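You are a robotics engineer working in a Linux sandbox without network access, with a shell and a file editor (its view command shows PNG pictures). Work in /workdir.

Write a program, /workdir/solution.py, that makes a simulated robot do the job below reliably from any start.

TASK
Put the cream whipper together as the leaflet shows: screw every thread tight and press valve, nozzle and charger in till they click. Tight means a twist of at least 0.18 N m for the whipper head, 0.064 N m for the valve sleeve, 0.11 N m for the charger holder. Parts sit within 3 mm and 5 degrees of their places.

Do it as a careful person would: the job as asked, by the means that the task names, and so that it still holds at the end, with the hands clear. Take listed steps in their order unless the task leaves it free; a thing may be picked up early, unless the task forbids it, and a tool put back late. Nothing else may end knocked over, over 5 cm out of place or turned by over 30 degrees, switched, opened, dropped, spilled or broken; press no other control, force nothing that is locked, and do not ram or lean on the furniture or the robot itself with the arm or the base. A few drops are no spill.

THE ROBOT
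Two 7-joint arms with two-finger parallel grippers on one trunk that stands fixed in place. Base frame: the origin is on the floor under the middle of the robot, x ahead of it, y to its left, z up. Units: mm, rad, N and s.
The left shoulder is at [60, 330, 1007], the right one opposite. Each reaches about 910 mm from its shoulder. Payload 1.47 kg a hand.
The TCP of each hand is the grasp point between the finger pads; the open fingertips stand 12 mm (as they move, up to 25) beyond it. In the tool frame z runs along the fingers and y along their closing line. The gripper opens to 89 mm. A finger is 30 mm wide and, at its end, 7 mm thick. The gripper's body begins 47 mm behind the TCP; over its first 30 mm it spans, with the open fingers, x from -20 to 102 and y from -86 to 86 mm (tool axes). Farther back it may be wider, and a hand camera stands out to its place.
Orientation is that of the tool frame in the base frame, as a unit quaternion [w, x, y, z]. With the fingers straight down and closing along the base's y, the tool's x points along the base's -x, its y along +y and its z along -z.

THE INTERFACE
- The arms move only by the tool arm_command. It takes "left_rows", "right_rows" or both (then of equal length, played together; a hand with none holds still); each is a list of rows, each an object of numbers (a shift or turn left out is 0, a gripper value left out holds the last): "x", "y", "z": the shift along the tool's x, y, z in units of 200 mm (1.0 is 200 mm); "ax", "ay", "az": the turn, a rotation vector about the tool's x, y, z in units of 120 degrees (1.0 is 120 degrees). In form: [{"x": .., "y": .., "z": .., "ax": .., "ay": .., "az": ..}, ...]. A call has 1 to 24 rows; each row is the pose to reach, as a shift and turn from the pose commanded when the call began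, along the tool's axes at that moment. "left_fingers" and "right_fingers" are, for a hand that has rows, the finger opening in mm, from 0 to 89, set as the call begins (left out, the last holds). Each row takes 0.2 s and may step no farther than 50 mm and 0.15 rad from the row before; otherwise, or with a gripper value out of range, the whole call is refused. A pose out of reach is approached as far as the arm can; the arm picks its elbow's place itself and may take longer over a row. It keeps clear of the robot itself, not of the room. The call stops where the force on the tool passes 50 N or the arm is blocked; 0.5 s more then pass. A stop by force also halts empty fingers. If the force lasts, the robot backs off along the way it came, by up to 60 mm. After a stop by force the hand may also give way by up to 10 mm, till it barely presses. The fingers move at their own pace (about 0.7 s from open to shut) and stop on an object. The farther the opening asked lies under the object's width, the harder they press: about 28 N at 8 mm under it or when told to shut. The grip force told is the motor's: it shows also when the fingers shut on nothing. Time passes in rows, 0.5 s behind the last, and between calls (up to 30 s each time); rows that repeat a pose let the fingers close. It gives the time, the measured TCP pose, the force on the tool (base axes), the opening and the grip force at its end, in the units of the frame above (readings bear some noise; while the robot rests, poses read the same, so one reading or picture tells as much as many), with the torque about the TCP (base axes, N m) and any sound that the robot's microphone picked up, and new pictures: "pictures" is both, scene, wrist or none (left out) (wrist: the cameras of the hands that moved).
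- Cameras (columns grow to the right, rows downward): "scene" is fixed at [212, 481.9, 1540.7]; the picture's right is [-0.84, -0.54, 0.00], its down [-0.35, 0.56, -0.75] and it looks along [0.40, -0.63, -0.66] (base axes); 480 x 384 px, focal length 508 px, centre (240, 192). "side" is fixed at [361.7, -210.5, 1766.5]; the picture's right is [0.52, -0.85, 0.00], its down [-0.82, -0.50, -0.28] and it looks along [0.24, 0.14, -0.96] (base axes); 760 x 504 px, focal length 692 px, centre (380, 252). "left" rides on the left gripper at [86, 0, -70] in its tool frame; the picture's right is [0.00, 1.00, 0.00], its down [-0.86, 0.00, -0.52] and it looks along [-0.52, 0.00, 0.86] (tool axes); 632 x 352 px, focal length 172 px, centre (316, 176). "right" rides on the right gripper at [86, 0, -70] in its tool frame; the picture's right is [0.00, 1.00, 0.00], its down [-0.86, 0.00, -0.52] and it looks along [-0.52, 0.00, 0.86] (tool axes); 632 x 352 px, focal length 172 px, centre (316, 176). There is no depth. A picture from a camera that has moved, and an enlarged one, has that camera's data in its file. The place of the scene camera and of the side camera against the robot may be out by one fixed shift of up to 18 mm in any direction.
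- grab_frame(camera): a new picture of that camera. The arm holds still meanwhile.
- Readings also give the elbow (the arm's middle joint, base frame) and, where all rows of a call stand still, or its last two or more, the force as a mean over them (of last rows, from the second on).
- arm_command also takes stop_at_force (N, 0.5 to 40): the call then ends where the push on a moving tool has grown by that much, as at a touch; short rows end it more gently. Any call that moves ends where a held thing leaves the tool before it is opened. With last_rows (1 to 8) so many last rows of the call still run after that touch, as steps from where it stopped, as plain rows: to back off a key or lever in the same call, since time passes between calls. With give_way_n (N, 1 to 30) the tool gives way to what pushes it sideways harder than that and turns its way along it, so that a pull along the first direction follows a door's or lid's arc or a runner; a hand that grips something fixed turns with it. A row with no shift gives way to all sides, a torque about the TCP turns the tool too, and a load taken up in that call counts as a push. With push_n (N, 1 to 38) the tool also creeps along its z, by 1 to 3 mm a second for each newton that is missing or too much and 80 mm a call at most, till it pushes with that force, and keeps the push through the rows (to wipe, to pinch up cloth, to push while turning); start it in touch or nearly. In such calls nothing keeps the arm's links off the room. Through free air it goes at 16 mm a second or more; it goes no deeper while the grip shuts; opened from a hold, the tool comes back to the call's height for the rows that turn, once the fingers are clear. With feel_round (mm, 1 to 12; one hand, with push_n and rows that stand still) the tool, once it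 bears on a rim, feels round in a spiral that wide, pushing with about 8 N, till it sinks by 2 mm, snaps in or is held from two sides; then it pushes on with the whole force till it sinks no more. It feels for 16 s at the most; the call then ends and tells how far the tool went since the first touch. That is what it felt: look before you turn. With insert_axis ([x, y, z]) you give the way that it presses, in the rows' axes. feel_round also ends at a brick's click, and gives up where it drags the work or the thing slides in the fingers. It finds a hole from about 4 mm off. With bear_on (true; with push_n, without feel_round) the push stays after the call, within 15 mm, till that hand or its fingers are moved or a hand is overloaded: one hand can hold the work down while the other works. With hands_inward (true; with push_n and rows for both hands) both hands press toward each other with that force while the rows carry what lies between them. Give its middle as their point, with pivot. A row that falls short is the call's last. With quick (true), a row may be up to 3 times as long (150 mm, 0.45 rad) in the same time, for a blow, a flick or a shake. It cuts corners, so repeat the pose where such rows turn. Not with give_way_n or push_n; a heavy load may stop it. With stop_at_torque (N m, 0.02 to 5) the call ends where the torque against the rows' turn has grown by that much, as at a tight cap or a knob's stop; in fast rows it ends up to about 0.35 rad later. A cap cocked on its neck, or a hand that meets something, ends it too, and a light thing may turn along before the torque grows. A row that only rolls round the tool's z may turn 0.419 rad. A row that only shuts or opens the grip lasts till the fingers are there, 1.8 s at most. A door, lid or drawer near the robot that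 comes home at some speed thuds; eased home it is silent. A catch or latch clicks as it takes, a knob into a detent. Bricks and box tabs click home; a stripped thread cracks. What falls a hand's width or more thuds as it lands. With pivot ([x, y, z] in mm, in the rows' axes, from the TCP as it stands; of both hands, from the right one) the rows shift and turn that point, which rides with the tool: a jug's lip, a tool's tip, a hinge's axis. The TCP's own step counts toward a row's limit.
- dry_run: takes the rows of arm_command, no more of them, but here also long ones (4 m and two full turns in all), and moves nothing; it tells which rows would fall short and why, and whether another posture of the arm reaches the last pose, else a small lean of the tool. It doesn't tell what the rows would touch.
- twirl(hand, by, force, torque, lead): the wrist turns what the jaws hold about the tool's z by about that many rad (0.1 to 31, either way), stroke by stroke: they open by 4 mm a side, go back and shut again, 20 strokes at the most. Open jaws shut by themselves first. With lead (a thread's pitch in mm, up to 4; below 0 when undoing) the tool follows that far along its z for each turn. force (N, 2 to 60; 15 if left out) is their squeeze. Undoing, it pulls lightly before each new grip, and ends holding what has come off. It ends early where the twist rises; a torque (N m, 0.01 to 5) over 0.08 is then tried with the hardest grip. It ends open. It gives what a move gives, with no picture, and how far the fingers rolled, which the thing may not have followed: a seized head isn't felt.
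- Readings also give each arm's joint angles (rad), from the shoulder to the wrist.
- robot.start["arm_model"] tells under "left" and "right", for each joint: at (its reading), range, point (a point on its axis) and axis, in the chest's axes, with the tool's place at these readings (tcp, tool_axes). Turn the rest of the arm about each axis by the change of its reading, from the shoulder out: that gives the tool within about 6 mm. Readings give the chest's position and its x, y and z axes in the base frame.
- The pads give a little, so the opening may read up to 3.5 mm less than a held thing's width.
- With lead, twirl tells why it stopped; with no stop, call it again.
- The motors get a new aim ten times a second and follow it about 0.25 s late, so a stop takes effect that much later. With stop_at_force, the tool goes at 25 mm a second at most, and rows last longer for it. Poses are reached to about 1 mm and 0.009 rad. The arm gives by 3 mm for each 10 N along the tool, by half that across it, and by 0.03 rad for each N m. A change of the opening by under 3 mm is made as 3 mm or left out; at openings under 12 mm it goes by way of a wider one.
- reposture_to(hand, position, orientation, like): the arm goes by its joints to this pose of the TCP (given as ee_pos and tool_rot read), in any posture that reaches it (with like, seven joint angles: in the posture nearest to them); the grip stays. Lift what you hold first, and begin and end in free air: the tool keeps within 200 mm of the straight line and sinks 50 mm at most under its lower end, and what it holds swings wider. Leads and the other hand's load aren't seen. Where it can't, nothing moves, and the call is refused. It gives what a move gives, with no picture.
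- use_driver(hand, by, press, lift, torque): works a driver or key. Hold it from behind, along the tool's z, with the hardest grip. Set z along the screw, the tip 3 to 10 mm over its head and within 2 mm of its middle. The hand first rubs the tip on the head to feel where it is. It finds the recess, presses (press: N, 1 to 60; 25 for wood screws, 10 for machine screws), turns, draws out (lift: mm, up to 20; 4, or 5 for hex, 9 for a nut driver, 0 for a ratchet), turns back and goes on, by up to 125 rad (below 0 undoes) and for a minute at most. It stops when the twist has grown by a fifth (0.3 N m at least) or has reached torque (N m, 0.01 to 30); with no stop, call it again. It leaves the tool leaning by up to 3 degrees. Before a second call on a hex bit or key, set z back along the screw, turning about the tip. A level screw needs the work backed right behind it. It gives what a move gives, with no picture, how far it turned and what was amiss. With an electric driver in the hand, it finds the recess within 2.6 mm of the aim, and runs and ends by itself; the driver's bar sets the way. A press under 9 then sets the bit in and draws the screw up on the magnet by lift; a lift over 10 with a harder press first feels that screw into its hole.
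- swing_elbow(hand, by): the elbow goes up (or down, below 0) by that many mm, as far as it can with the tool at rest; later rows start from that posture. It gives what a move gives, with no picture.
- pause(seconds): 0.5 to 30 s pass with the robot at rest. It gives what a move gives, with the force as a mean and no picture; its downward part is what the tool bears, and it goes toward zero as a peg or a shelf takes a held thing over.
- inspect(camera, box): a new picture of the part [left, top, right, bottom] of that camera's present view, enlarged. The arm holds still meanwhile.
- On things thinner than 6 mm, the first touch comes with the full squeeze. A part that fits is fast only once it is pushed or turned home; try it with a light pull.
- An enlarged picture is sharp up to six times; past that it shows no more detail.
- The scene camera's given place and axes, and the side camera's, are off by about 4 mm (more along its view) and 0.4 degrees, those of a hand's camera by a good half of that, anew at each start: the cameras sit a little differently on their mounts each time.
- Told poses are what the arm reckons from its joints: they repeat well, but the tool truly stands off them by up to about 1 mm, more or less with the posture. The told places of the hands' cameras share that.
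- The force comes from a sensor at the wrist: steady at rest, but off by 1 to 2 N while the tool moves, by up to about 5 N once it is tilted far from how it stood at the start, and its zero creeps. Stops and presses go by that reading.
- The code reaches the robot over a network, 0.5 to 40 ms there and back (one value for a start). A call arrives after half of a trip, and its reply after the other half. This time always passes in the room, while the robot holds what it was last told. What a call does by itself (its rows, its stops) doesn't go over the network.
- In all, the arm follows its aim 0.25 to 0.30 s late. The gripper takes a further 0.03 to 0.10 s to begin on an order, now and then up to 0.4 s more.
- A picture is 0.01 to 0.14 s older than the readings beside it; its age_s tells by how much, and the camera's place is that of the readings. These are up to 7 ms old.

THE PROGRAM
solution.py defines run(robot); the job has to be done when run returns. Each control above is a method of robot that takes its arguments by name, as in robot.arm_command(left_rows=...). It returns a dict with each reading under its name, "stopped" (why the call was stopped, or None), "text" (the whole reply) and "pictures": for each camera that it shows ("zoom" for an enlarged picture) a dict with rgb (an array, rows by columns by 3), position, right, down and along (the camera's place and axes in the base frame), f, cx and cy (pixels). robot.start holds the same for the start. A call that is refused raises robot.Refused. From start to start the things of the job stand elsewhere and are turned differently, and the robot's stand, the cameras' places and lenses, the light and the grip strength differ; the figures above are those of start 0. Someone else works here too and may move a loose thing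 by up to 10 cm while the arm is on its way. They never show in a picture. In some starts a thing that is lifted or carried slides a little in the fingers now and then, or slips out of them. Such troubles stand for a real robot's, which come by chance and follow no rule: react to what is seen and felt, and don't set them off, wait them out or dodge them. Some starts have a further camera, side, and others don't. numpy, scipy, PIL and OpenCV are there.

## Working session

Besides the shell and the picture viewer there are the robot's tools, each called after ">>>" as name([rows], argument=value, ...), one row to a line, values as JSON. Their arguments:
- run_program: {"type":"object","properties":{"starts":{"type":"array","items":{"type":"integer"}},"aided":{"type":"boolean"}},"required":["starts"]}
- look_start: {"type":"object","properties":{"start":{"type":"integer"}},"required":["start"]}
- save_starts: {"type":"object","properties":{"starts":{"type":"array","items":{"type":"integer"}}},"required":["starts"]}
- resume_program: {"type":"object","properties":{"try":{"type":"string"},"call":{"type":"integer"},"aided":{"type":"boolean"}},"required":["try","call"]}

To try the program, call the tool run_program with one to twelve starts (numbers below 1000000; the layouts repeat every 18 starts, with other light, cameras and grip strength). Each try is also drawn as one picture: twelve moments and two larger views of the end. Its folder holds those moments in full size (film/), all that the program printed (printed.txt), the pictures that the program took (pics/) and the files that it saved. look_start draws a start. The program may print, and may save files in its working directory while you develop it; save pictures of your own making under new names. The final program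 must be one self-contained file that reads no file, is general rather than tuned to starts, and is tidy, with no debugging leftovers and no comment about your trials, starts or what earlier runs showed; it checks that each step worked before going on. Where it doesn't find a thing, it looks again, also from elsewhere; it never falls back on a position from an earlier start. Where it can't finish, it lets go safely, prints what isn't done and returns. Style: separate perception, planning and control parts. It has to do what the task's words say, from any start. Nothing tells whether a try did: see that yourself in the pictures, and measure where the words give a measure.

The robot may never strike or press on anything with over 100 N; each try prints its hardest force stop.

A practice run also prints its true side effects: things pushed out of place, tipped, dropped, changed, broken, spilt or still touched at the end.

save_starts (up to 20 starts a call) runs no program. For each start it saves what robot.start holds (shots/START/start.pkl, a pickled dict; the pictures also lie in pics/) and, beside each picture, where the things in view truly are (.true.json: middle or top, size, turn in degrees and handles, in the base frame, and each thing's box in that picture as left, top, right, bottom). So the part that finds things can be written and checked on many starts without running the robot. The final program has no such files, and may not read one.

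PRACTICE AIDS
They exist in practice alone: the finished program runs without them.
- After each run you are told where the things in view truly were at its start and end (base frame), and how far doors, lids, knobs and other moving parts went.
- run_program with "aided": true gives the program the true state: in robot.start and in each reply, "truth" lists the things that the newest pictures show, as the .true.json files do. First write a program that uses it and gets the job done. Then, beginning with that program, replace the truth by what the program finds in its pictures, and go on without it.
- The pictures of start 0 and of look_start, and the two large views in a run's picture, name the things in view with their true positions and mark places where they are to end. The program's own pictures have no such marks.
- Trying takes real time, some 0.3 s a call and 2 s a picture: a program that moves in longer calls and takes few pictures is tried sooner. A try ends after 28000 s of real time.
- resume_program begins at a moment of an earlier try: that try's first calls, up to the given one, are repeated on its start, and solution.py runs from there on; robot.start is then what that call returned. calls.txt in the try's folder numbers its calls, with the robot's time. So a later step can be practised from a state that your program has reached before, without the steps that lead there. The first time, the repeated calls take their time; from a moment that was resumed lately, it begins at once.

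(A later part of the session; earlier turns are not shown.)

```bash
cd /workdir; cat src/i_handle.py; cat src/j*.py
```

```text
from h_cell import *
# ---8<---
# ============================================================================ planning: laying the parts out

Relay = namedtuple('Relay', 'part arm purpose grasp rest')
FAIR_COST = 1.8


def is_on_whipper(cell, part):
    """Whether the part whose turn it is stands on its seat."""
    return part is cell.loose()[0] and cell.is_on_seat(part, cell.poses[part])


def is_placed(cell):
    """Whether the bottle stands where the whipper is to be built; once begun, it stays where it is."""
    return len(cell.fitted) > 1 or np.linalg.norm(cell.poses[BOTTLE].p - cell.site.place) < SITE_TOLERANCE


def crowds_site(cell, part):
    return clearance(cell.poses[part](part.skin), 0.0, crowding(cell.site)) < 8.0


def fitting_planner(cell, part, *without):
    """The right arm's planner, and the whipper's pose, for the time when a part's turn has come."""
    whipper = cell.poses[BOTTLE] if cell.steadying or HEAD in cell.fitted else Pose(cell.site.place, rot_z(WHIPPER_YAW))
    if HEAD not in cell.fitted:
        whipper = Pose(whipper.p, rot_z(WHIPPER_YAW))
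    built = [(earlier, whipper * SEATS[earlier].place) for earlier in PARTS[:PARTS.index(part)]]
    left = cell.left.body() if cell.steadying else cell.site.body
    obstacles = cell.obstacles(part, *cell.fitted, *without) + built + left
    return Planner(cell.right.kinematics, cell.room, obstacles), whipper


def fitting_grasp(cell, part):
    """The best grasp by which the right hand can take a part and fit it when its turn has come, or None."""
    planner, whipper = fitting_planner(cell, part, *PARTS[:PARTS.index(part)])
    pose = cell.poses[part]
    grasps = itertools.islice(planner.grasps(part, pose, 'fit', cell.failed_grasps[part]), 8)
    return next((grasp for grasp in grasps if planner.fitting_pose(load_of(part, pose, grasp), whipper)), None)


def staging_place(cell, arm, load, near, worst=10.0):
    """Where an arm can lay its load for the right hand to take; failing that, where the right hand can fetch it."""
    part, planner = load.part, cell.planner(arm, load.part)
    obstacles = cell.obstacles(part) + crowding(cell.site)
    for taker in (fitting_planner(cell, part)[0], cell.planner(cell.right, part)):
        for rest in resting_places(part, near, cell.room, cell.board, obstacles):
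            fresh = all(np.linalg.norm(rest(part.middle) - place) > 15.0 for place in cell.used_places[part])
            if fresh and planner.release(load, rest, worst) and taker.takes_easily(part, rest):
                return rest
    return None


def plan_relay(cell, part, arms, purpose='move'):
    """The best way to lay a part somewhere handier, or None."""
    pose, plans, worst = cell.poses[part], [], 25.0 if purpose == 'free' else 10.0
    for arm in arms:
        grasps = cell.planner(arm, part).grasps(part, pose, purpose, cell.failed_grasps[part])
        for grasp in itertools.islice(grasps, 3):
            rest = staging_place(cell, arm, load_of(part, pose, grasp), pose(part.middle), worst)
            if rest:
                plans.append(Relay(part, arm, purpose, grasp, rest))
                break
        if plans and plans[0].grasp.cost < 1.0:
            break
    return min(plans, key=lambda plan: plan.grasp.cost, default=None)


def hindering(cell, part, arms):
    """The few neighbours without which a part could be got at."""
    pose = cell.poses[part]
    gaps = {other: clearance(pose(part.skin), 0.0, [(other, cell.poses[other])])
            for other in cell.loose() if other is not part and not is_on_whipper(cell, other)}
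    near = sorted((other for other in gaps if gaps[other] < 24.0), key=gaps.get)
    for count, arm in itertools.product(range(1, len(near) + 1), arms):
        if next(cell.planner(arm, part, *near[:count]).grasps(part, pose, 'move'), None):
            return near[:count][::-1]
    return []


def next_relay(cell, parts, arms):
    """The relay that is due so that the parts can be fitted, if any, and the parts that can't be got at."""
    stuck = []
    for part in parts:
        grasp = None if crowds_site(cell, part) and not cell.steadying else fitting_grasp(cell, part)
        if grasp is None or grasp.cost > FAIR_COST:
            plan = plan_relay(cell, part, arms)
            if plan and (grasp is None or plan.grasp.cost + 1.0 < grasp.cost):
                return plan, []
            stuck += [part] if grasp is None else []
    plans = (plan_relay(cell, other, arms) for part in stuck for other in hindering(cell, part, arms))
    return next(filter(None, plans), None), stuck


# ============================================================================ control: picking and placing

def squeeze(part):
    """The opening to ask for to hold a part, even if it turns in the fingers: the soft seal has to be squashed."""
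    return 23.5 if part is SEAL else 2 * GRIP_ZONES[part].radius - 10.0


def pick(cell, arm, part, grasp, views):
    """Take a part, after a last look from just before it, and lift it a little."""
    cell.failed_grasps[part].append(grasp.tool)
    arm.spread(grasp.opening)
    cell.travel(arm, grasp.tool * Pose([0, 0, -APPROACH]))
    before = cell.poses[part]
    confirm(cell, arm, part, views)
    pose, anchor = cell.poses[part], GRIP_ZONES[part].height * UP
    swing = rot_z(turn_vector(pose.R @ before.R.T)[2])
    tool = grasp.tool.turned(swing, before(anchor)).shifted((pose(anchor) - before(anchor)) * [1, 1, 0])
    arm.go(tool * Pose([0, 0, 8.0 - APPROACH]))
    if arm.touch(tool, 5.0, 3.0) > 2.0:
        raise Setback(f'the fingers met something on their way to the {part.name}')
    arm.grip(squeeze(part))
    if not arm.has_hold() or arm.opening > grasp.width + 3.5:
        arm.grip(grasp.opening)
        cell.doubt(part)
        raise Setback(f'the fingers did not close on the {part.name}')
    cell.failed_grasps[part].pop()
    cell.empty_places[part].clear()
    cell.attempts[part] = 0
    cell.fast.discard(part)
    arm.load = load_of(part, cell.poses.pop(part), grasp._replace(tool=arm.pose))
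    arm.go(arm.aim.shifted(lift_of(part) * UP), 8.0)


def let_go(cell, arm, opening):
    """Open the fingers and draw the hand back."""
    part, pose = arm.load.part, arm.pose * arm.load.held
    arm.load = None
    cell.note(part, pose)
    arm.grip(opening)
    arm.go(arm.aim * Pose([0, 0, -APPROACH]), 12.0)


def put_down(cell, arm, rest):
    part = arm.load.part
    cell.used_places[part].append(rest(part.middle))
    cell.examined.discard(part)
    release = cell.planner(arm).release(arm.load, rest, np.inf)
    if release is None:
        raise Setback(f'the {part.name} cannot be laid down there')
    cell.travel(arm, release.tool.shifted(lift_of(part) * UP))
    arm.touch(release.tool, 3.0, 2.0)
    let_go(cell, arm, release.opening)
    cell.note(part, rest)


def put_away(cell, arm):
    """Set the bottle upright at its site, or lay any other load where it is handy."""
    part, pose = arm.load.part, arm.pose * arm.load.held
    if part is BOTTLE:
        rests = (Pose(cell.site.place, rot_z(yaw) @ align(pose.z, UP) @ pose.R) for yaw in sorted(wrap(TURNS), key=abs))
        rest = next((rest for rest in rests if cell.planner(arm).release(arm.load, rest)), None)
    else:
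        rest = staging_place(cell, arm, arm.load, pose.p) or staging_place(cell, arm, arm.load, pose.p, np.inf)
    if rest is None:
        raise Setback(f'there is no place to lay the {part.name} down')
    put_down(cell, arm, rest)


def relay(cell, plan):
    part, arm = plan.part, plan.arm
    views = examine(cell, part, arm)
    plan = plan_relay(cell, part, [arm], plan.purpose)
    if plan:
        pick(cell, arm, part, plan.grasp, views)
        put_down(cell, arm, plan.rest)


def move_bottle(cell):
    arm, views = cell.right, examine(cell, BOTTLE, cell.right)
    grasp = next(cell.planner(arm, BOTTLE).grasps(BOTTLE, cell.poses[BOTTLE], 'move', cell.failed_grasps[BOTTLE]), None)
    if grasp is None:
        raise Setback('the bottle cannot be grasped')
    pick(cell, arm, BOTTLE, grasp, views)
    put_away(cell, arm)


def steady_bottle(cell):
    """Close the left hand round the bottle, while the right hand's camera watches that it stays where it is."""
    left, right = cell.left, cell.right
    sight_whipper(cell, examine(cell, BOTTLE, right))
    if not is_placed(cell):
        return
    place = cell.poses[BOTTLE].p
    site = site_at(place, Planner(left.kinematics, cell.room, cell.obstacles(*cell.fitted)))
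    watch = site and Planner(right.kinematics, cell.room, cell.obstacles() + site.body).viewpoint(
        place + 90.0 * UP, 70.0, heading(-np.pi / 2), (260.0, 320.0, 400.0), right.missed_goals)
    if not watch:
        cell.examined.clear()
        raise Setback('the left hand cannot get at the bottle')
    cell.travel(right, watch)
    left.spread(85.0)
    path = hold_path(site.hold)
    left.reposture(path[0])
    cell.site, cell.steadying = site, True
    try:
        left.go(path[1])
        left.go(path[2])
        view = right.look(place + 70.0 * UP, 400.0)
        if sight_whipper(cell, [view]) < 0.2 or np.linalg.norm(cell.poses[BOTTLE].p - place) > 3.0:
            raise Setback('the bottle has moved')
        if left.touch(site.hold, 3.0, 4.0) > 4.0:
            raise Setback('the left hand met something on its way to the bottle')
        left.grip(45.0)
        if abs(left.opening - 2 * BOTTLE.radius) > 4.0:
            raise Setback('the left hand did not close on the bottle')
    except Setback:
        cell.unsteady()
        raise


def shift_whipper(cell, part):
    """Carry the whipper a little way off with the left hand, from a part that lies too close to it to be grasped."""
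    steady_bottle(cell)
    if not cell.steadying:
        return
    left, planner = cell.left, Planner(cell.left.kinematics, cell.room, cell.obstacles(*cell.fitted))
    try:
        cell.park(cell.right)
        site = site_away_from(cell.poses[part](part.middle), cell.site, planner)
        if site is None:
            cell.doubt(part)
            raise Setback(f'the whipper cannot be moved away from the {part.name}')
        shift = site.place - cell.site.place
        left.go(left.aim.shifted(7.0 * UP), 2.0)
        left.move(site.hold.shifted(7.0 * UP), 4.0)
        left.touch(Pose(np.r_[left.aim.p[:2], site.hold.p[2] - 1.0], site.hold.R), 4.0, 1.5)
        cell.site = site
        cell.note(BOTTLE, cell.poses[BOTTLE].shifted(shift))
    finally:
        cell.unsteady()
    cell.examined.discard(part)
    examine(cell, BOTTLE)


def lay_out(cell):
    """One step toward having the bottle at its site in the left hand, and every part where the right hand gets it."""
    unseen = [part for part in cell.loose() if part not in cell.examined]
    if unseen:
        examine(cell, min(unseen, key=lambda part: cell.poses[part].p[1]))
        return
    lying = [part for part in cell.loose() if not is_on_whipper(cell, part)]
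    if cell.site is None:
        left = Planner(cell.left.kinematics, cell.room, [(BOARD, cell.board)])
        cell.site = choose_site(left, [(part, cell.poses[part]) for part in lying])
        if cell.site is None:
            raise Setback('there is no place at which to build the whipper')
    placed, arms = is_placed(cell), [cell.right, cell.left]
    plan, stuck = next_relay(cell, [part for part in lying if placed or crowds_site(cell, part)], arms)
    cornered = placed and not plan and lying and lying[0] in stuck
    if cornered:
        plan = plan_relay(cell, lying[0], arms, 'free')
    if plan:
        relay(cell, plan)
    elif not placed:
        move_bottle(cell)
    elif cornered and clearance(cell.poses[lying[0]](lying[0].skin), 0.0, [(BOTTLE, cell.poses[BOTTLE])]) < 28.0:
        shift_whipper(cell, lying[0])
    elif cornered:
        cell.doubt(lying[0])
        raise Setback(f'the {lying[0].name} cannot be grasped')
    else:
        steady_bottle(cell)
from i_handle import *
# ---8<---
# ============================================================================ control: fitting

# tight is the twist asked for, step the turn between two measurings of it, tips the fingertips' height on the part,
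# lift what frees them between strokes.
Thread = namedtuple('Thread', 'pitch tight step tips lift')
THREADS = {HEAD: Thread(3.0, 0.18, 0.035, 8.0, 12.0), SLEEVE: Thread(1.5, 0.064, 0.06, 16.0, 0.0),
           HOLDER: Thread(2.0, 0.11, 0.06, 66.5, 0.0)}
THREAD_TURNS = 3.0
# For the parts that click: the fingertips' height for a pinch from above, and the lean in degrees that calls for one.
Click = namedtuple('Click', 'tips lean')
CLICKS = {VALVE: Click(13.0, 5.0), NOZZLE: Click(3.0, 3.2), CHARGER: Click(40.0, 5.0)}


def put_on(cell):
    """Set the right hand's load on its seat, and press it in if it is one that clicks."""
    arm, part = cell.right, cell.right.load.part
    for _ in range(3):
        cell.travel(arm, lookout(part, plan_fitting(cell)))
        view = arm.look(cell.seat(part).p, 200.0)
        sight_whipper(cell, [view], [(part, arm.pose * arm.load.held)], yaw_slack=0.002)
        sight_load(cell, arm)
        tool = plan_fitting(cell)
        above = tool.shifted((SEATS[part].entry + 7.0) * UP)
        arm.go(above, 12.0)
        if lower(cell, tool):
            let_go(cell, arm, arm.load.width + 12.0)
            cell.note(part, Pose(cell.seat(part).p + slack_of(part) * UP, cell.poses[part].R))
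            return
        arm.go(Pose(np.r_[arm.aim.p[:2], above.p[2] + 9.0], arm.aim.R), 5.0)
    raise Setback(f'the {part.name} did not go onto its seat')


def plan_fitting(cell):
    tool = cell.planner(cell.right).fitting_pose(cell.right.load, cell.poses[BOTTLE])
    if tool is None:
        raise Setback(f'the {cell.right.load.part.name} cannot be fitted as it is held')
    return tool


def slack_of(part):
    """How far above its seat a part rests before it is screwed down."""
    return THREAD_TURNS * THREADS[part].pitch if part in THREADS else 0.0


def lower(cell, tool):
    """Bring the load down by feel, toward the tool's pose for its seat; tells whether it went in."""
    arm, part = cell.right, cell.right.load.part
    entry, heard = SEATS[part].entry, len(arm.sounds)

    def height():
        return arm.pose.p[2] - tool.p[2]

    def push(force, **options):
        arm.follow([arm.aim], push_n=force, insert_axis=(-UP @ arm.aim.R).tolist(), **options)

    arm.touch(tool.shifted((slack_of(part) - 2.0) * UP), 3.0, 1.5)
    if part is SEAL:
        return height() < entry + 1.5
    if part in THREADS:
        if height() > slack_of(part) + 2.5:
            push(6.0, feel_round=3.0)
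            arm.touch(Pose(np.r_[arm.aim.p[:2], tool.p[2] + slack_of(part) - 2.0], arm.aim.R), 3.0, 1.5)
        return height() < slack_of(part) + 4.5
    if not note_snap(cell, part, heard):
        push(13.0, feel_round=3.0)
    return note_snap(cell, part, heard) or -7.0 < height() < entry - 4.0


def note_snap(cell, part, since):
    """Whether a part is fast, which it is once it has been heard to click."""
    if 'snap' in cell.right.sounds[since:]:
        cell.fast.add(part)
    return part in cell.fast


def straddling(cell, direction, tolerance, wish):
    """The right hand's bearing with the fingers to both sides of a direction and the wrist wound back about as wished."""
    radial = azimuth(cell.poses[BOTTLE].p - cell.right.kinematics.shoulder)
    bearings = radial + np.linspace(-2.6, 2.6, 105)
    return min(bearings[np.abs(np.sin(bearings - direction)) <= tolerance], key=lambda b: abs(b - radial - wish))


def free_opening(part):
    """The opening at which the fingers can go round a part on the whipper."""
    return 89.0 if part is HEAD else 2 * part.radius + 12.0


def hover(cell, part, bearing, opening=None):
    """Bring the right hand, pointing down, over a part that stands on its seat."""
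    cell.right.spread(free_opening(part) if opening is None else opening)
    cell.travel(cell.right, Pose(cell.poses[part](part.length * UP) + 52.0 * UP, tool_axes(bearing)))


def press(cell, part):
    """Push a part that stands on its seat home from above, with the fingertips."""
    arm, pose, opening = cell.right, cell.poses[part], 30.0 if part is SEAL else 0.0
    hover(cell, part, straddling(cell, azimuth(pose.z) + np.pi / 2, 0.1 if part is SEAL else 1.0, 0.0), opening)
    home, heard = Pose(cell.seat(part).p + (part.length + finger_tip(opening)) * UP, arm.aim.R), len(arm.sounds)
    arm.touch(Pose(np.r_[arm.aim.p[:2], home.p[2] - 2.0], home.R), 3.0, 2.0)
    inward = (home.p - arm.aim.p) * [1, 1, 0] * (part is SEAL)
    arm.follow([arm.aim.shifted(share * inward) for share in ramp(np.arange(12), 3, 9)],
               push_n=6.0 if part is SEAL else 18.0)
    note_snap(cell, part, heard)
    arm.go(arm.aim.shifted(30.0 * UP), 10.0)


def rolled(tool, angle, pitch=0.0):
    return tool * Pose([0, 0, pitch * angle / (2 * np.pi)], rot_z(angle))


def roll(cell, angle, step):
    arm = cell.right
    angles = np.linspace(0.0, angle, int(abs(angle) / step) + 2)[1:]
    arm.expect_free(arm.play([rolled(arm.aim, so_far) for so_far in angles]))


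@contextlib.contextmanager
def holding(cell, part, tips, bearing, lift, slant=UP):
    """Grip a part on the whipper from above, with the fingertips at some height over its seat; then let go and rise.

    Gives the tool's pose that would hold the part upright.
    """
    arm, width, seat = cell.right, 2 * GRIP_ZONES[part].radius, cell.seat(part).p
    upright = Pose(seat + (tips + finger_tip(width)) * UP, tool_axes(bearing))
    roll(cell, cell.planner(arm).stance(arm.aim, arm.joints)[6] - bearing, 0.4)
    if arm.touch(upright.turned(align(UP, slant), seat), 5.0, 4.0) > 2.0:
        raise Setback(f'the fingers met something on their way round the {part.name}')
    try:
        arm.grip(width - 10.0)
        if abs(arm.opening - width) > 3.5:
            raise Setback(f'the fingers did not close on the {part.name}')
        yield upright
    finally:
        arm.grip(free_opening(part))
    arm.go(arm.aim.shifted(lift * UP))


def screw(cell, part):
    """Turn a part down its thread from above, stroke by stroke, until it is tight."""
    arm, thread, pose = cell.right, THREADS[part], cell.poses[part]
    slack, turned = np.clip(pose.p[2] - cell.seat(part).p[2], 0.0, slack_of(part)), 0.0

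    def wound_back():
        return straddling(cell, azimuth(pose.R[:, 1]) - turned, 0.5 if part is HEAD else 1.0, 2.6)

    hover(cell, part, wound_back())
    zero = arm.twist()
    while turned < 2 * np.pi * (THREAD_TURNS + 1.5):
        height = max(slack - thread.pitch * turned / (2 * np.pi), 0.75 * thread.pitch)
        with holding(cell, part, height + thread.tips, wound_back(), thread.lift):
            start = arm.joints[6]
            seated = run_down(arm, thread)
            tight = seated and part is not HOLDER and tighten(arm, thread, zero)
            turned += max(arm.joints[6] - start, 0.3)
        if seated and part is HOLDER:
            # The nozzle leaves room for a deep grip only while the fingers stand to both sides of it.
            with holding(cell, part, 52.0, straddling(cell, azimuth(cell.seat(part).R[:, 0]) + 0.3, 0.05, 0.5), 17.0):
                tight = tighten(arm, thread, zero)
        cell.note(part, Pose(pose.p - min(slack, thread.pitch * turned / (2 * np.pi)) * UP, rot_z(-turned) @ pose.R))
        if tight:
            cell.fast.add(part)
            arm.go(arm.aim.shifted(35.0 * UP))
            return
    raise Setback(f'the {part.name} did not come tight')


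def run_down(arm, thread):
    """Turn as far as the wrist goes; tells whether the twist rose on the way."""
    angles = np.arange(0.2, min(2.1 - arm.joints[6], 4.85), 0.2)
    reply = arm.follow([rolled(arm.aim, angle, thread.pitch) for angle in angles],
                       stop_at_torque=float(np.clip(0.8 * thread.tight, 0.08, 0.12)))
    if reply['stopped'] and 'torque' not in reply['stopped']:
        arm.expect_free(reply)
    return bool(reply['stopped'])


def tighten(arm, thread, zero):
    """Turn on in small steps, measuring the twist; tells whether it is well over what is asked."""
    twists = [0.0]
    while len(twists) < 0.7 / thread.step and max(twists) < 1.4 * thread.tight + 0.04:
        arm.follow([rolled(arm.aim, thread.step)])
        twists.append(arm.twist() - zero)
    return max(twists) > 1.15 * thread.tight + 0.02


def swivel(cell, angle):
    """Turn the whole whipper clockwise by its head, in the loosened left hand."""
    pose = cell.poses[HEAD]
    bearing = straddling(cell, azimuth(pose.R[:, 1]), 0.2, angle / 2)
    hover(cell, HEAD, bearing)
    with holding(cell, HEAD, THREADS[HEAD].tips + 2.0, bearing, 45.0):
        try:
            cell.left.grip(70.0)
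            roll(cell, angle, 0.1)
        finally:
            cell.left.grip(45.0)
    cell.note(HEAD, Pose(pose.p, rot_z(-angle) @ pose.R))


def is_hemmed_in(cell, part):
    """Whether a part has a tall neighbour on the other boss."""
    return part is CHARGER or CHARGER in cell.fitted


def square(cell, part):
    """Set a leaning part upright by pinching it from above, and push it home in that grip."""
    arm, pose, heard = cell.right, cell.poses[part], len(cell.right.sounds)
    along = azimuth(cell.seat(part).R[:, 0]) if is_hemmed_in(cell, part) else azimuth(pose.z) + np.pi / 2
    bearing = straddling(cell, along, 0.1, 0.0)
    slant = unit(UP + pose.z @ heading(bearing) * heading(bearing))
    rise = 0.0 if part in cell.fast else np.clip(pose.p[2] - cell.seat(part).p[2], 0.0, SEATS[part].entry)
    hover(cell, part, bearing)
    with holding(cell, part, rise + CLICKS[part].tips, bearing, 55.0, slant) as upright:
        arm.go(upright, 2.0)
        arm.follow([arm.aim] * 12, push_n=13.0)
    note_snap(cell, part, heard)


# ============================================================================ the job

# A picture that shows too little to fit a model to is met like any other setback.
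TROUBLES = (Setback, ValueError, LookupError, cv2.error)


def is_home(cell, part):
    rise = (cell.poses[part](part.middle) - cell.seat(part)(part.middle))[2]
    return rise < 2.0 if part is SEAL else rise < 3.0 and part in cell.fast


def fit_next(cell):
    """One step toward having the leaflet's next part fitted, while the left hand steadies the bottle."""
    part, arm = cell.loose()[0], cell.right
    views = examine(cell, part, arm)
    if np.linalg.norm(cell.poses[part].p - cell.seat(part).p) < 30.0:
        sight_whipper(cell, views, [(part, cell.poses[part])])
    if is_on_whipper(cell, part) and (is_home(cell, part) or cell.attempts[part] < 5):
        fasten(cell, part)
        return
    plan, stuck = next_relay(cell, [part], [arm])
    if plan:
        relay(cell, plan)
    elif stuck:
        cell.unsteady()
    else:
        pick(cell, arm, part, fitting_grasp(cell, part), views)
        put_on(cell)


def fasten(cell, part):
    """One step toward having a part, just seen on its seat, fast and straight."""
    cell.attempts[part] += 1
    pose, home = cell.poses[part], is_home(cell, part)
    askew, lean = wrap(azimuth(pose.R[:, 0]) - WHIPPER_YAW), np.degrees(angle_between(pose.z, UP))
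    leaning = part in CLICKS and lean > CLICKS[part].lean and not (home and part is VALVE)
    if leaning and cell.attempts[part] < 4:
        square(cell, part)
    elif not home:
        pinched = part in CLICKS and (is_hemmed_in(cell, part) or cell.attempts[part] % 2 == 0)
        (screw if part in THREADS else square if pinched else press)(cell, part)
    elif part is HEAD and abs(askew) > np.radians(28.0) and cell.attempts[part] < 5:
        swivel(cell, askew)
    else:
        cell.fitted.append(part)
        yaw = azimuth(cell.poses[part if part is HEAD else BOTTLE].R[:, 0])
        cell.note(BOTTLE, Pose(cell.poses[BOTTLE].p, rot_z(yaw)))
        print(f'The {part.name} is fitted.')
        if part is HOLDER:
            # The work beside the nozzle may have knocked it askew, so it is checked once more.
            cell.fitted.remove(NOZZLE)
            cell.attempts[NOZZLE] = 0


def get_clear(cell, arm):
    """Draw a hand away from whatever it is close to."""
    planner = cell.planner(arm)
    if planner.gap([arm.aim], arm.opening, arm.load)[0] < 9.0:
        ways = [[arm.aim.shifted(share * 50.0 * unit(way)) for share in (0.1, 0.3, 0.6, 1.0)]
                for way in (-arm.aim.z, UP, UP - arm.aim.z)]
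        arm.go(max(ways, key=lambda way: np.minimum(planner.gap(way, arm.opening, arm.load), 9.0).sum())[-1], 8.0)


def recover(cell):
    """After a setback: end with empty hands in free air, and a guess at where a lost part has gone."""
    for arm in ([cell.right] if cell.steadying else [cell.right, cell.left]) if cell.room else []:
        if arm.load and not arm.has_hold():
            part, pose = arm.load.part, arm.pose * arm.load.held
            arm.load = None
            cell.note(part, pose.shifted((TABLE - pose(part.skin)[:, 2].min()) * UP))
            if part is not BOTTLE and np.linalg.norm((pose.p - cell.seat(part).p)[:2]) < 12.0:
                cell.note(part, Pose(cell.seat(part).p + slack_of(part) * UP, pose.R))
            cell.examined.discard(part)
        get_clear(cell, arm)
        if not arm.load and abs(arm.joints[2]) > 1.0:
            arm.move(Pose(np.r_[arm.aim.p[:2], 1120.0], arm.aim.R))
            arm.reposture(PARKS[arm.side])
        if arm.load:
            put_away(cell, arm)


def search(cell):
    """Look for what is missing; the part whose turn it is may have stayed on its seat."""
    part = cell.loose()[0]
    if cell.site and BOTTLE in cell.poses and part not in cell.poses:
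        cell.note(part, cell.seat(part).shifted(slack_of(part) * UP))
        with contextlib.suppress(Setback):
            examine(cell, part)
            return
    survey(cell)


def advance(cell):
    if len(cell.poses) < len(PARTS):
        search(cell)
    elif cell.steadying:
        fit_next(cell)
    else:
        lay_out(cell)


def finish(cell):
    """Leave the work with the hands empty and clear."""
    for step in (lambda: recover(cell), cell.unsteady, lambda: cell.park(cell.right), lambda: cell.park(cell.left)):
        try:
            step()
        except TROUBLES as reason:
            print(f'While drawing back: {reason}.')


def run(robot):
    cell, shaken = Cell(robot), False
    for _ in range(150):
        if not cell.loose() or cell.setbacks > 20:
            break
        try:
            if shaken:
                recover(cell)
            shaken = False
            advance(cell)
        except TROUBLES as reason:
            print(f'Setback: {reason}.')
            cell.setbacks, shaken = cell.setbacks + 1, True
    finish(cell)
    undone = ', '.join(part.name for part in cell.loose())
    print(f'Not fitted: {undone}.' if undone else 'The whipper is together.')
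```

```bash
cd /workdir; cat src/f_plan.py; cat shim_solution.py; cat sm.sh
```

```text
from e_kinematics import *
# ---8<---
# ============================================================================ planning: grasps, routes and places

Grip = namedtuple('Grip', 'frame width offsets depths cost')
Grasp = namedtuple('Grasp', 'tool opening width cost')
Load = namedtuple('Load', 'part held width')
GripZone = namedtuple('GripZone', 'height radius depths fitting_offsets other_offsets')
GRIP_ZONES = {
    BOTTLE: GripZone(135.0, 21.0, (16.0, 12.0), (0.0,), ()),
    SEAL: GripZone(7.0, 21.0, (3.5, 2.0), (0.0,), (-6.0, 6.0)),
    HEAD: GripZone(28.0, 28.0, (20.0, 15.0, 11.0), (0.0,), (-6.0, 6.0)),
    VALVE: GripZone(16.0, 6.8, (5.3, 4.2, 3.2), (-11.5, -13.0), (0.0, -6.0, 6.0, 12.0)),
    SLEEVE: GripZone(14.0, 11.0, (9.0, 7.0, 5.0, 3.5), (-11.5, -15.0), (0.0, -6.0, 7.0, 14.0)),
    NOZZLE: GripZone(9.0, 9.0, (7.3, 5.5, 3.8), (-9.0, -12.0), (0.0, -5.0, 6.0, 12.0)),
    CHARGER: GripZone(36.0, 9.0, (7.3, 5.5, 3.8), (0.0, 6.0, -7.0, -14.0), (14.0, 21.0, -21.0)),
    HOLDER: GripZone(37.0, 13.4, (11.0, 8.0, 5.5, 3.8), (-8.0, 0.0, 7.0, -16.0, -23.0), (16.0, 24.0))}
SIDE_GRIP = np.array([[0.0, 0.0, -1.0], [0.0, 1.0, 0.0], [1.0, 0.0, 0.0]])
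APPROACH = 45.0
WHIPPER_YAW = np.radians(-95.0)


def load_of(part, pose, grasp):
    """How a part will sit in the hand once the fingers have centred it and squared it."""
    held = grasp.tool.inverse() * pose
    by_its_ends = abs(held.z[1]) > 0.7
    anchor = part.middle if by_its_ends else GRIP_ZONES[part].height * UP
    held = held.turned(align(held.z, held.z * ([0, 1, 0] if by_its_ends else [1, 0, 1])), held(anchor))
    return Load(part, held.shifted([0.0, -held(anchor)[1], 0.0]), grasp.width)


def lift_of(part):
    return 14.0 if part is BOTTLE else 24.0


def lookout(part, tool):
    """Above and behind the pose that fits a part: the camera sees both the part and its seat."""
    behind = 90.0 * tool.z if part in SLENDER else 60.0 * tool.R[:, 0]
    return tool.shifted((SEATS[part].entry + 16.0) * UP - behind * [1, 1, 0])


class Planner:
    """Plans for one arm among obstacles."""

    def __init__(self, kinematics, room, obstacles):
        self.kinematics, self.room = kinematics, room
        self.obstacles = [(room, Pose([0, 0, 0]))] + list(obstacles)

    def gap(self, tools, opening, load=None, also=()):
        """The room around the hand and its load at each of several poses."""
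        hand = gripper(opening)
        points, margins = hand.skin, hand.margins
        if load:
            skin = load.held(load.part.skin[::3])
            points, margins = np.vstack([points, skin]), np.r_[margins, np.zeros(len(skin))]
        return clearance(np.array([tool(points) for tool in tools]), margins, self.obstacles + list(also))

    def posture(self, tool, slack=6.0):
        """Joint angles that reach a pose with the arm clear of things, or None."""
        joints = self.kinematics.inverse(tool, slack)
        if joints is None:
            return None
        _, elbow, wrist, end = self.kinematics.links(joints)
        line = np.vstack([np.linspace(elbow, wrist, 8), np.linspace((elbow + wrist) / 2, end, 5)])
        return joints if clearance(line, LINK_RADIUS, self.obstacles) > 5.0 else None

    def reaches(self, tool, back=APPROACH, slack=6.0):
        """Whether the arm reaches a pose straight from some way behind it, with some slack before it is stretched."""
        near = self.posture(tool, slack)
        far = self.posture(tool * Pose([0, 0, -back]), slack) if back and near is not None else near
        return far is not None and np.abs(near - far).max() < 0.6 and abs(near[6]) < 2.85 and near[5] > 0

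    # ------------------------------------------------------------------------ grasps

    @staticmethod
    def side_grips(part, pose, purpose):
        """Grips whose closing line crosses the part's axis."""
        zone, for_fitting = GRIP_ZONES[part], purpose == 'fit'
        offsets = zone.fitting_offsets if for_fitting else sorted(zone.fitting_offsets + zone.other_offsets, key=abs)
        spins = np.arange(0.0, 2 * np.pi, np.radians(7.5)) + azimuth(UP @ pose.R)
        pitches = np.arange(-180.0, 180.0, 7.5)
        if for_fitting:
            pitches = np.array([0, -5, 5, -10, 10, -15, 15, -22] if part in SLENDER else [-90, -97, -83, -105, -75, -68])
        if part not in SLENDER:
            spins, pitches = spins[::2], pitches[np.abs(pitches + 90) < (25 if part is BOTTLE else 46)]
        pitches = np.radians(pitches)
        axes = pose.R @ np.array([rot_z(spin) for spin in spins]) @ SIDE_GRIP
        axes = axes[:, None] @ np.array([rot_y(pitch) for pitch in pitches])
        lean, slope = np.arccos(np.clip(-axes[..., 2, 2], -1, 1)), np.abs(np.arcsin(np.clip(axes[..., 2, 1], -1, 1)))
        skew = np.abs(wrap(2 * pitches + (0.0 if part in SLENDER else np.pi))) / 2
        awkward = on_end(part, pose) or purpose == 'free'
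        steepest, depths = (54, zone.depths + (1.0, -1.5)) if awkward else (36, zone.depths)
        good = (lean < np.radians(steepest)) & (slope < np.radians(23))
        return [Grip(Pose(pose(zone.height * UP), R), 2 * zone.radius, offsets, depths, cost)
                for R, cost in zip(axes[good], (2.0 * lean + 4.0 * slope + 2.0 * skew)[good])]

    @staticmethod
    def righting_grips(part, pose, purpose):
        """Slanting grips of an overturned part, by which it can be turned toward upright; to free it, any across it."""
        grips, leans = [], np.outer([70, 60, 50, 42] + [30, 15, 0] * (purpose == 'free'), [1, -1]).ravel()
        for closing, lean in itertools.product(pose(circle(1.0, 0.25)) - pose.p, np.radians(leans)):
            along = turn(lean * closing) @ unit(closing[2] * closing - UP)
            frame = Pose(pose(part.middle), np.stack([np.cross(closing, along), closing, along], 1))
            if abs(closing[2]) < 0.3 and (purpose == 'free' or -along @ pose.z > pose.z[2]):
                cost = 2.0 * angle_between(-along, pose.z) + 4.0 * abs(closing[2])
                grips.append(Grip(frame, 2 * part.radius, (0.0, 7.0, -7.0, 12.0, -12.0), (10.0, 5.0, 2.5, 1.0), cost))
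        return grips

    @staticmethod
    def pinch_grips(part, pose, step):
        """Grips of a lying part between its ends or, with the closing line turned in steps, between two corners."""
        grips, skin, normal = [], pose(part.surface(1.5)), unit(UP - pose.z[2] * pose.z)
        for skew, lean in itertools.product(np.arange(0.0, 360.0, step), (0, 12, -12, 20, -20, 28, -28, 36, -36)):
            closing = turn(np.radians(skew) * normal) @ pose.z
            along = turn(np.radians(lean) * closing) @ unit(closing[2] * closing - UP)
            R, reach = np.stack([np.cross(closing, along), closing, along], 1), skin @ closing
            a, b = (skin[np.abs(reach - end) < 0.3].mean(axis=0) for end in (reach.min(), reach.max()))
            aside, width, deeper = np.abs((b - a) @ R)
            offsets = [offset for offset in (0.0, -6.0, 6.0, -10.0, 10.0, -12.5, 12.5) if abs(offset) + aside / 2 < 13.0]
            if offsets and aside < 0.6 * width:
                depths = deeper / 2 + np.array([part.radius - 2.5, 3.0, 1.0])
                cost = 1.0 + 2.0 * np.radians(abs(lean)) + 4.0 * aside / width
                grips.append(Grip(Pose((a + b) / 2, R), width, offsets, depths, cost))
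        return grips

    def is_open(self, grasp, part, pose, spare):
        """Whether the open hand gets to a grasp with room to spare on both sides of the fingers."""
        path = [grasp.tool * Pose([0, 0, -back]) for back in (0.0, 15.0, APPROACH)]
        return (self.gap(path, grasp.opening + 2 * spare).min() > 1.0
                and self.gap(path, grasp.opening, also=[(part, pose)]).min() > 1.0
                and self.gap([grasp.tool.shifted(lift_of(part) * UP)], grasp.width)[0] > 1.0)

    def grasps(self, part, pose, purpose, failed=()):
        """Grasps of a part that are free and within reach, the best first; those like failed ones come later.

        The purpose is to 'fit' the part, to 'move' it or, with any hold that may do, to 'free' it from a corner.
        """
        grips, options = self.side_grips(part, pose, purpose), []
        if part in SLENDER and purpose != 'fit' and abs(pose.z[2]) < 0.4:
            grips += self.pinch_grips(part, pose, 15.0 if purpose == 'free' else 180.0)
        if overturned(part, pose):
            grips = [] if purpose == 'fit' else self.righting_grips(part, pose, purpose)
        for frame, width, offsets, depths, cost in grips:
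            if self.reaches(frame * Pose([-offsets[0], 0.0, -18.0])):
                cost += 0.1 * abs(wrap(azimuth(frame.R[:, 0]) - azimuth(frame.p - self.kinematics.shoulder)))
                for (i, offset), (j, depth) in itertools.product(enumerate(offsets), enumerate(depths)):
                    tool = frame * Pose([-offset, 0.0, depth - finger_tip(width)])
                    doubt = sum(np.linalg.norm(tool.p - old.p) < 5.0 and np.trace(tool.R.T @ old.R) > 2.97
                                for old in failed)
                    options += [(Grasp(tool, width + 2 * gap, width, cost + 0.25 * i + 0.35 * j + doubt + extra), spare)
                                for gap, spare, extra in ((6.5, 2.0, 0.0), (4.0, 1.5, 0.3), (2.5, 0.3, 1.0))]
        done = set()
        for grasp, spare in sorted(options, key=lambda option: option[0].cost):
            if grasp.tool in done or self.gap([grasp.tool], grasp.width)[0] < 1.0:
                done.add(grasp.tool)
            elif self.is_open(grasp, part, pose, spare) and self.reaches(grasp.tool):
                done.add(grasp.tool)
                yield grasp

    def takes_easily(self, part, rest):
        """Whether a part resting there could be taken for fitting from straight above, with room to spare."""
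        zone = GRIP_ZONES[part]
        bearings = [azimuth(rest.z)] if part in SLENDER else azimuth(rest.R[:, 1]) + np.array([0.0, np.pi])
        for R in map(tool_axes, bearings):
            back = [zone.fitting_offsets[0], 0.0, finger_tip(2 * zone.radius) - zone.depths[-1]]
            tool = Pose(rest(zone.height * UP) - R @ back, R)
            path = [tool * Pose([0, 0, -lift]) for lift in (8.0, APPROACH + 25.0)]
            if self.reaches(tool, APPROACH + 25.0, 25.0) and self.gap(path, 2 * zone.radius + 22.0).min() > 8.0:
                return True
        return False

    def release(self, load, rest, worst=10.0):
        """The gentlest way to lay a load down in a resting pose, or None; its cost is about how far the load falls.

        A load that sits too far askew in the fingers is set on its edge, to settle by itself.
        """
        exact, opening, skin = rest * load.held.inverse(), min(load.width + 12.0, 89.0), load.part.skin
        if load.part in SLENDER:
            exact = exact.turned(turn(rest.z * np.arctan2(np.cross(UP, exact.z) @ rest.z, -exact.z[2])), rest.p)
        lean = turn_vector(align(exact.z, -UP))
        for limit, penalty in ((1.25 if load.part is HEAD else 0.8, 0.0), (0.4, 11.0), (0.0, 11.0)):
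            tool = exact.turned(turn(max(np.linalg.norm(lean) - limit, 0.0) * unit(lean)), rest(load.part.middle))
            tool = tool.shifted((rest(skin)[:, 2].min() - (tool * load.held)(skin)[:, 2].min()) * UP)
            heights = [height for height in (0.7, 3.0, 6.0, 10.0, 14.0, 19.0) if height + penalty <= worst]
            for height in heights if heights and self.reaches(tool) else ():
                raised = tool.shifted(height * UP)
                if min(self.gap([raised], width)[0] for width in (load.width, opening + 4.0)) > 1.2:
                    return Grasp(raised, opening, load.width, height + penalty)
        return None

    def fitting_pose(self, load, whipper):
        """The tool's pose that holds its load at its seat, or None."""
        part, held = load.part, load.held
        upright = align(held.z, UP)
        if part is HEAD:
            bearing = azimuth(upright[:, 1]) + np.pi / 2 + WHIPPER_YAW + 0.15 - azimuth(upright @ held.R[:, 0])
        else:
            bearing = azimuth(-whipper.R[:, 0]) if part in SLENDER else 0.7
        for turned in np.radians([0.0, -12.0, 12.0, -25.0, 25.0, -40.0, 40.0]):
            R = rot_z(bearing + turned - np.pi / 2 - azimuth(upright[:, 1])) @ upright
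            tool = Pose(whipper(SEATS[part].place.p) - R @ held.p, R)
            lowest = tool.shifted((SEATS[part].entry if part is SEAL else 0.0) * UP)
            watch = lookout(part, tool)
            if (self.reaches(tool, 0.0) and self.reaches(watch, 0.0) and self.gap([watch], load.width, load)[0] > 10.0
                    and min(self.gap([lowest], load.width + extra)[0] for extra in (0.0, 12.0)) > 0.5):
                return tool
        return None

    # ------------------------------------------------------------------------ looking

    def viewpoint(self, target, size, aside, distances, shunned):
        """A pose from which the camera sees a thing of some size from above and somewhat aside, or None."""
        radial = azimuth(target - self.kinematics.shoulder)
        tries = itertools.product(distances, (1.0, 0.5), (0.15, 0.5, -0.15), (0.3, 0.65, 0.0), (0.0, 0.9, -0.9))
        for distance, share, short, lean, twist in tries:
            ray = unit(UP + share * aside - short * heading(radial))
            R = tool_axes(radial + twist, lean)
            tool = Pose(target + distance * ray - R @ CAMERA_MOUNT.p, R)
            seen = (tool * CAMERA_MOUNT).local(target)
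            sight = target + np.arange(size + 20.0, distance, 15.0)[:, None] * ray
            if (-0.7 < seen[1] / seen[2] < -0.05 and abs(seen[0] / seen[2]) < 0.9 and self.reaches(tool, 0.0)
                    and all(np.linalg.norm(tool.p - pose.p) > 70.0 for pose in shunned)
                    and clearance(sight, 12.0, self.obstacles) > 0
                    and all(self.gap([tool], opening)[0] > 15.0 for opening in (89.0, 45.0, 0.0))):
                return tool
        return None

    # ------------------------------------------------------------------------ routes

    def stance(self, tool, joints):
        """A pose as place, lean and bearing; the bearing counts on from where the wrist can turn."""
        lean = turn_vector(align(-UP, tool.z))
        usual = azimuth(tool.p - self.kinematics.shoulder) - joints[6] * self.kinematics.signs[6]
        return np.r_[tool.p, lean, usual + wrap(azimuth(turn(-lean) @ tool.R[:, 0]) - usual)]

    @staticmethod
    def leg(start, end, step):
        """The poses between two stances."""
        span = end - start
        count = int(np.ceil(max(np.linalg.norm(span[:3]) / step, (np.linalg.norm(span[3:6]) + abs(span[6])) / 0.14, 1)))
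        stances = start + np.arange(1, count + 1)[:, None] / count * span
        return [Pose(s[:3], turn(s[3:6]) @ tool_axes(s[6])) for s in stances]

    def waypoints(self, start, goal):
        """Stances through which a route may lead."""
        low, high = sorted((start[2], goal[2]))
        across = np.arange(min(start[1], goal[1]) - 110.0, max(start[1], goal[1]) + 130.0, 70.0)
        places = [start[:2], goal[:2], *itertools.product(self.room.front + np.arange(-40.0, 290.0, 40.0), across)]
        heights = np.unique(np.round([low, low + 28.0, low + 75.0, high + 20.0, max(high + 70.0, 1070.0)]))
        turns = np.unique(np.round([start[3:], goal[3:], np.r_[0, 0, 0, goal[6]], np.r_[0, 0, 0, start[6]]], 2), axis=0)
        return np.array([np.r_[place, height, axes] for place in places for height in heights for axes in turns])

    def route(self, tool, joints, goal, opening, load=None):
        """Legs, as pairs of stances, from a pose to a goal; a load is kept low and over the table. None if no way."""
        final = self.kinematics.inverse(goal)
        if final is None or self.gap([goal], opening, load)[0] < -2.0:
            return None
        nodes = np.array([self.stance(tool, joints), self.stance(goal, final)])
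        ends, end_margins = nodes[:, :3], np.minimum(self.gap([tool, goal], opening, load) - 0.7, 9.0)

        def are_clear(poses):
            near_end = np.linalg.norm(np.array([pose.p for pose in poses])[:, None] - ends, axis=-1) < 70.0
            return self.gap(poses, opening, load) > np.where(near_end, end_margins, 9.0).min(axis=1)

        def is_free(a, b):
            poses = self.leg(a, b, 14.0)
            if not (are_clear(poses[::-4]).all() and are_clear(poses).all()):
                return False
            postures = [self.posture(pose, 1.0) for pose in poses[::-2]]
            return all(q is not None and q[5] > 0 for q in postures) and np.all(np.abs(np.diff(postures, axis=0)) < 0.9)

        if (not load or abs(goal.p[2] - tool.p[2]) < 30.0) and is_free(*nodes):
            return [nodes]
        nodes = np.vstack([nodes, self.waypoints(*nodes)])
        span = nodes[:, None].astype(np.float32) - nodes[None].astype(np.float32)
        cost = np.linalg.norm(span[..., :3], axis=-1) + 70.0 * np.linalg.norm(span[..., 3:], axis=-1)
        risk = 1 + (nodes[:, 2] - nodes[:, 2].min()) / 50.0 + 6.0 * ramp(self.room.inset(nodes), 50.0, 0.0)
        careful = load and shortest_way(nodes, cost * (risk[:, None] + risk[None]) / 2 + 60.0, is_free)
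        return careful or shortest_way(nodes, cost + 60.0, is_free)


def shortest_way(nodes, cost, is_free):
    """The cheapest chain of free legs from the first node to the second; legs are checked only when they count."""
    usable, queue, reached = {1: True}, [(cost[0, 1], 0.0, 0, None)], {}
    for _ in range(6000):
        if not queue:
            break
        _, spent, node, parent = heapq.heappop(queue)
        if node in reached:
            continue
        if parent is not None:
            if node not in usable:
                usable[node] = is_free(nodes[node], nodes[node])
            if not (usable[node] and is_free(nodes[parent], nodes[node])):
                continue
        reached[node] = parent
        if node == 1:
            legs = []
            while reached[node] is not None:
                legs.insert(0, nodes[[reached[node], node]])
                node = reached[node]
            return legs
        for other in [1, *np.argsort(cost[node] + 1.3 * cost[:, 1])]:
            if other not in reached and usable.get(other, True):
                total = spent + cost[node, other]
                heapq.heappush(queue, (total + (other != 1) * 1.3 * cost[other, 1], total, other, node))
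    return None


Site = namedtuple('Site', 'place hold body')
HOLD_APPROACH = 75.0
SITE_TOLERANCE = 10.0


def hold_pose(place, bearing):
    """The left hand round the bottle's waist, leaning down, with its camera underneath."""
    R = tool_axes(bearing, np.radians(68.0), np.pi)
    return Pose(np.r_[place[:2], TABLE + 89.0] - 13.0 * R[:, 2], R)


def hold_path(hold):
    """From free air down to the hold."""
    far = hold * Pose([0, 0, -190.0])
    return [far.shifted(80.0 * UP), far, hold * Pose([0, 0, -HOLD_APPROACH]), hold]


def site_for(place, hold, left):
    """The site at which the left arm's planner steadies a bottle by some hold, or None if it cannot get there."""
    path = hold_path(hold)
    postures = [left.posture(tool, 8.0) for tool in path]
    if (all(q is not None and q[5] < 0 for q in postures) and np.ptp([q[6] for q in postures]) < 1.0
            and left.gap(path, 85.0).min() > 2.0):
        return Site(np.r_[place[:2], TABLE], hold, arm_body(left.kinematics, postures[-1], hold, 62.0, ARM_BERTH + 12.0))
    return None


def site_at(place, left):
    """The best way to steady a bottle at a place, or None."""
    bearings = azimuth(place - left.kinematics.shoulder) + np.radians([12.0, 18.0, -12.0, 24.0, -18.0])
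    return next(filter(None, (site_for(place, hold_pose(place, bearing), left) for bearing in bearings)), None)


def site_away_from(point, site, left):
    """A site near by, farther from a point, to which the left hand can carry the whipper low over the table; or None."""
    away = unit((site.place - point) * [1, 1, 0])
    for shift in (60.0 * rot_z(angle) @ away for angle in np.radians([0, 20, -20, 40, -40, 60, -60, 80, -80, 95, -95])):
        path = np.array([BOTTLE.skin + site.place + share * shift + 5.0 * UP for share in (0.15, 0.3, 0.6, 1.0)])
        if 68.0 < (site.place + shift)[0] - left.room.front < 165.0 and clearance(path, 0.0, left.obstacles).min() > -1.0:
            moved = site_for(site.place + shift, site.hold.shifted(shift), left)
            if moved:
                return moved
    return None


def crowding(site):
    """The room that the bottle, the hand that steadies it and the hand that works on it take up."""
    column = Shape('column', Lathe('steel', [(0, 52), (140, 52)]))
    return site.body[:1] + [(gripper(85.0), site.hold * Pose([0, 0, -HOLD_APPROACH])), (column, Pose(site.place))]


def choose_site(left, parts):
    """Where to build the whipper: well inside the table and the left arm's reach, to the right, in the way of few parts."""
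    room, options = left.room, []
    for inset, y in itertools.product(np.arange(85.0, 170.0, 15.0), np.arange(-440.0, -150.0, 15.0)):
        site = site_at(np.array([room.front + inset, y, TABLE]), left)
        if site:
            gaps = np.array([clearance(pose(part.skin), 0.0, crowding(site)) for part, pose in parts])
            cost = 2.0 * np.sum(gaps < 8.0) + np.sum(1 - np.clip(gaps, 0, 30) / 30) + abs(inset - 125.0) / 30.0 + y / 120.0
            options.append((cost, site))
    return next((site for _, site in sorted(options, key=lambda option: option[0])
                 if all(site_at(site.place + shift, left) for shift in SITE_TOLERANCE * circle(1.0, 1.0))), None)


def resting_places(part, near, room, board, obstacles):
    """Free level resting poses for a part, on the table or the board, the nearest first."""
    grid = level_grid((room.front + 150.0, room.left - 420.0), (130.0, 400.0), 20.0, TABLE).reshape(-1, 3)
    options = []
    for yaw in np.radians([0.0, 45.0, 90.0, -45.0, -90.0, 135.0]):
        R = align(UP, heading(yaw)) if part in SLENDER else rot_z(yaw - np.pi / 2)
        rest = Pose(part.radius * UP - R @ part.middle if part in SLENDER else 0 * UP, R)
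        skins = grid[:, None] + rest(part.surface(12.0))
        beyond_board = np.max(np.abs(board.local(skins)[..., :2]) - BOARD.solids[0].half[:2], axis=-1)
        on_board, inset = beyond_board.max(axis=1) < -12.0, room.inset(skins).min(axis=1)
        gap = clearance(skins + (10.0 * on_board[:, None, None] + 14.0) * UP, 0.0, obstacles)
        apart = clearance(skins, 0.0, [(shape, pose) for shape, pose in obstacles if shape in PARTS])
        good = (on_board | (beyond_board.min(axis=1) > 15.0)) & (inset > 28.0) & (gap > 13.0) & (apart > 26.0)
        risk = np.linalg.norm(grid - near, axis=1) + 200.0 * ramp(inset, 80.0, 25.0) + 60.0 * on_board + 10.0 * abs(yaw)
        options += [(risk[i], rest.shifted(grid[i] + 10.0 * on_board[i] * UP)) for i in np.flatnonzero(good)]
    return [rest for _, rest in sorted(options, key=lambda option: option[0])]
import sys; sys.path[:0]=['/workdir']
import shim
def run(robot): shim.run(robot)
#!/bin/bash
# summary of a batch
cd /workdir; r=$(printf %03d $1)
python fin.py $1 | grep -v "bot z84[78] t0 sea z913 t0 hea z920 t0 val z941 t[01] sle z946 t0 noz z97[45] t[012] cha z96[34] t[012] hol z966 t0"
grep -E ">> (Setback|While|Not)|heard (thud|crack|pop)|lower False|PRESS|CRASH|BUTTER" runs/${r}_start*/log.txt | grep -v injected | sed "s/runs.${r}_start//; s/.log.txt: *[0-9]*//; s/>> Setback: //; s/stopped in row [0-9]* (\(.\).* hand): the held thing left the tool/slip \1/; s/BUTTER \([a-z]*\).*/B:\1/; s/in \[.*//" | cut -c1-90 | awk '{s=$1; $1=""; if(s!=p){printf "\n%s:",s; p=s}; printf "%s", $0}'; echo
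```

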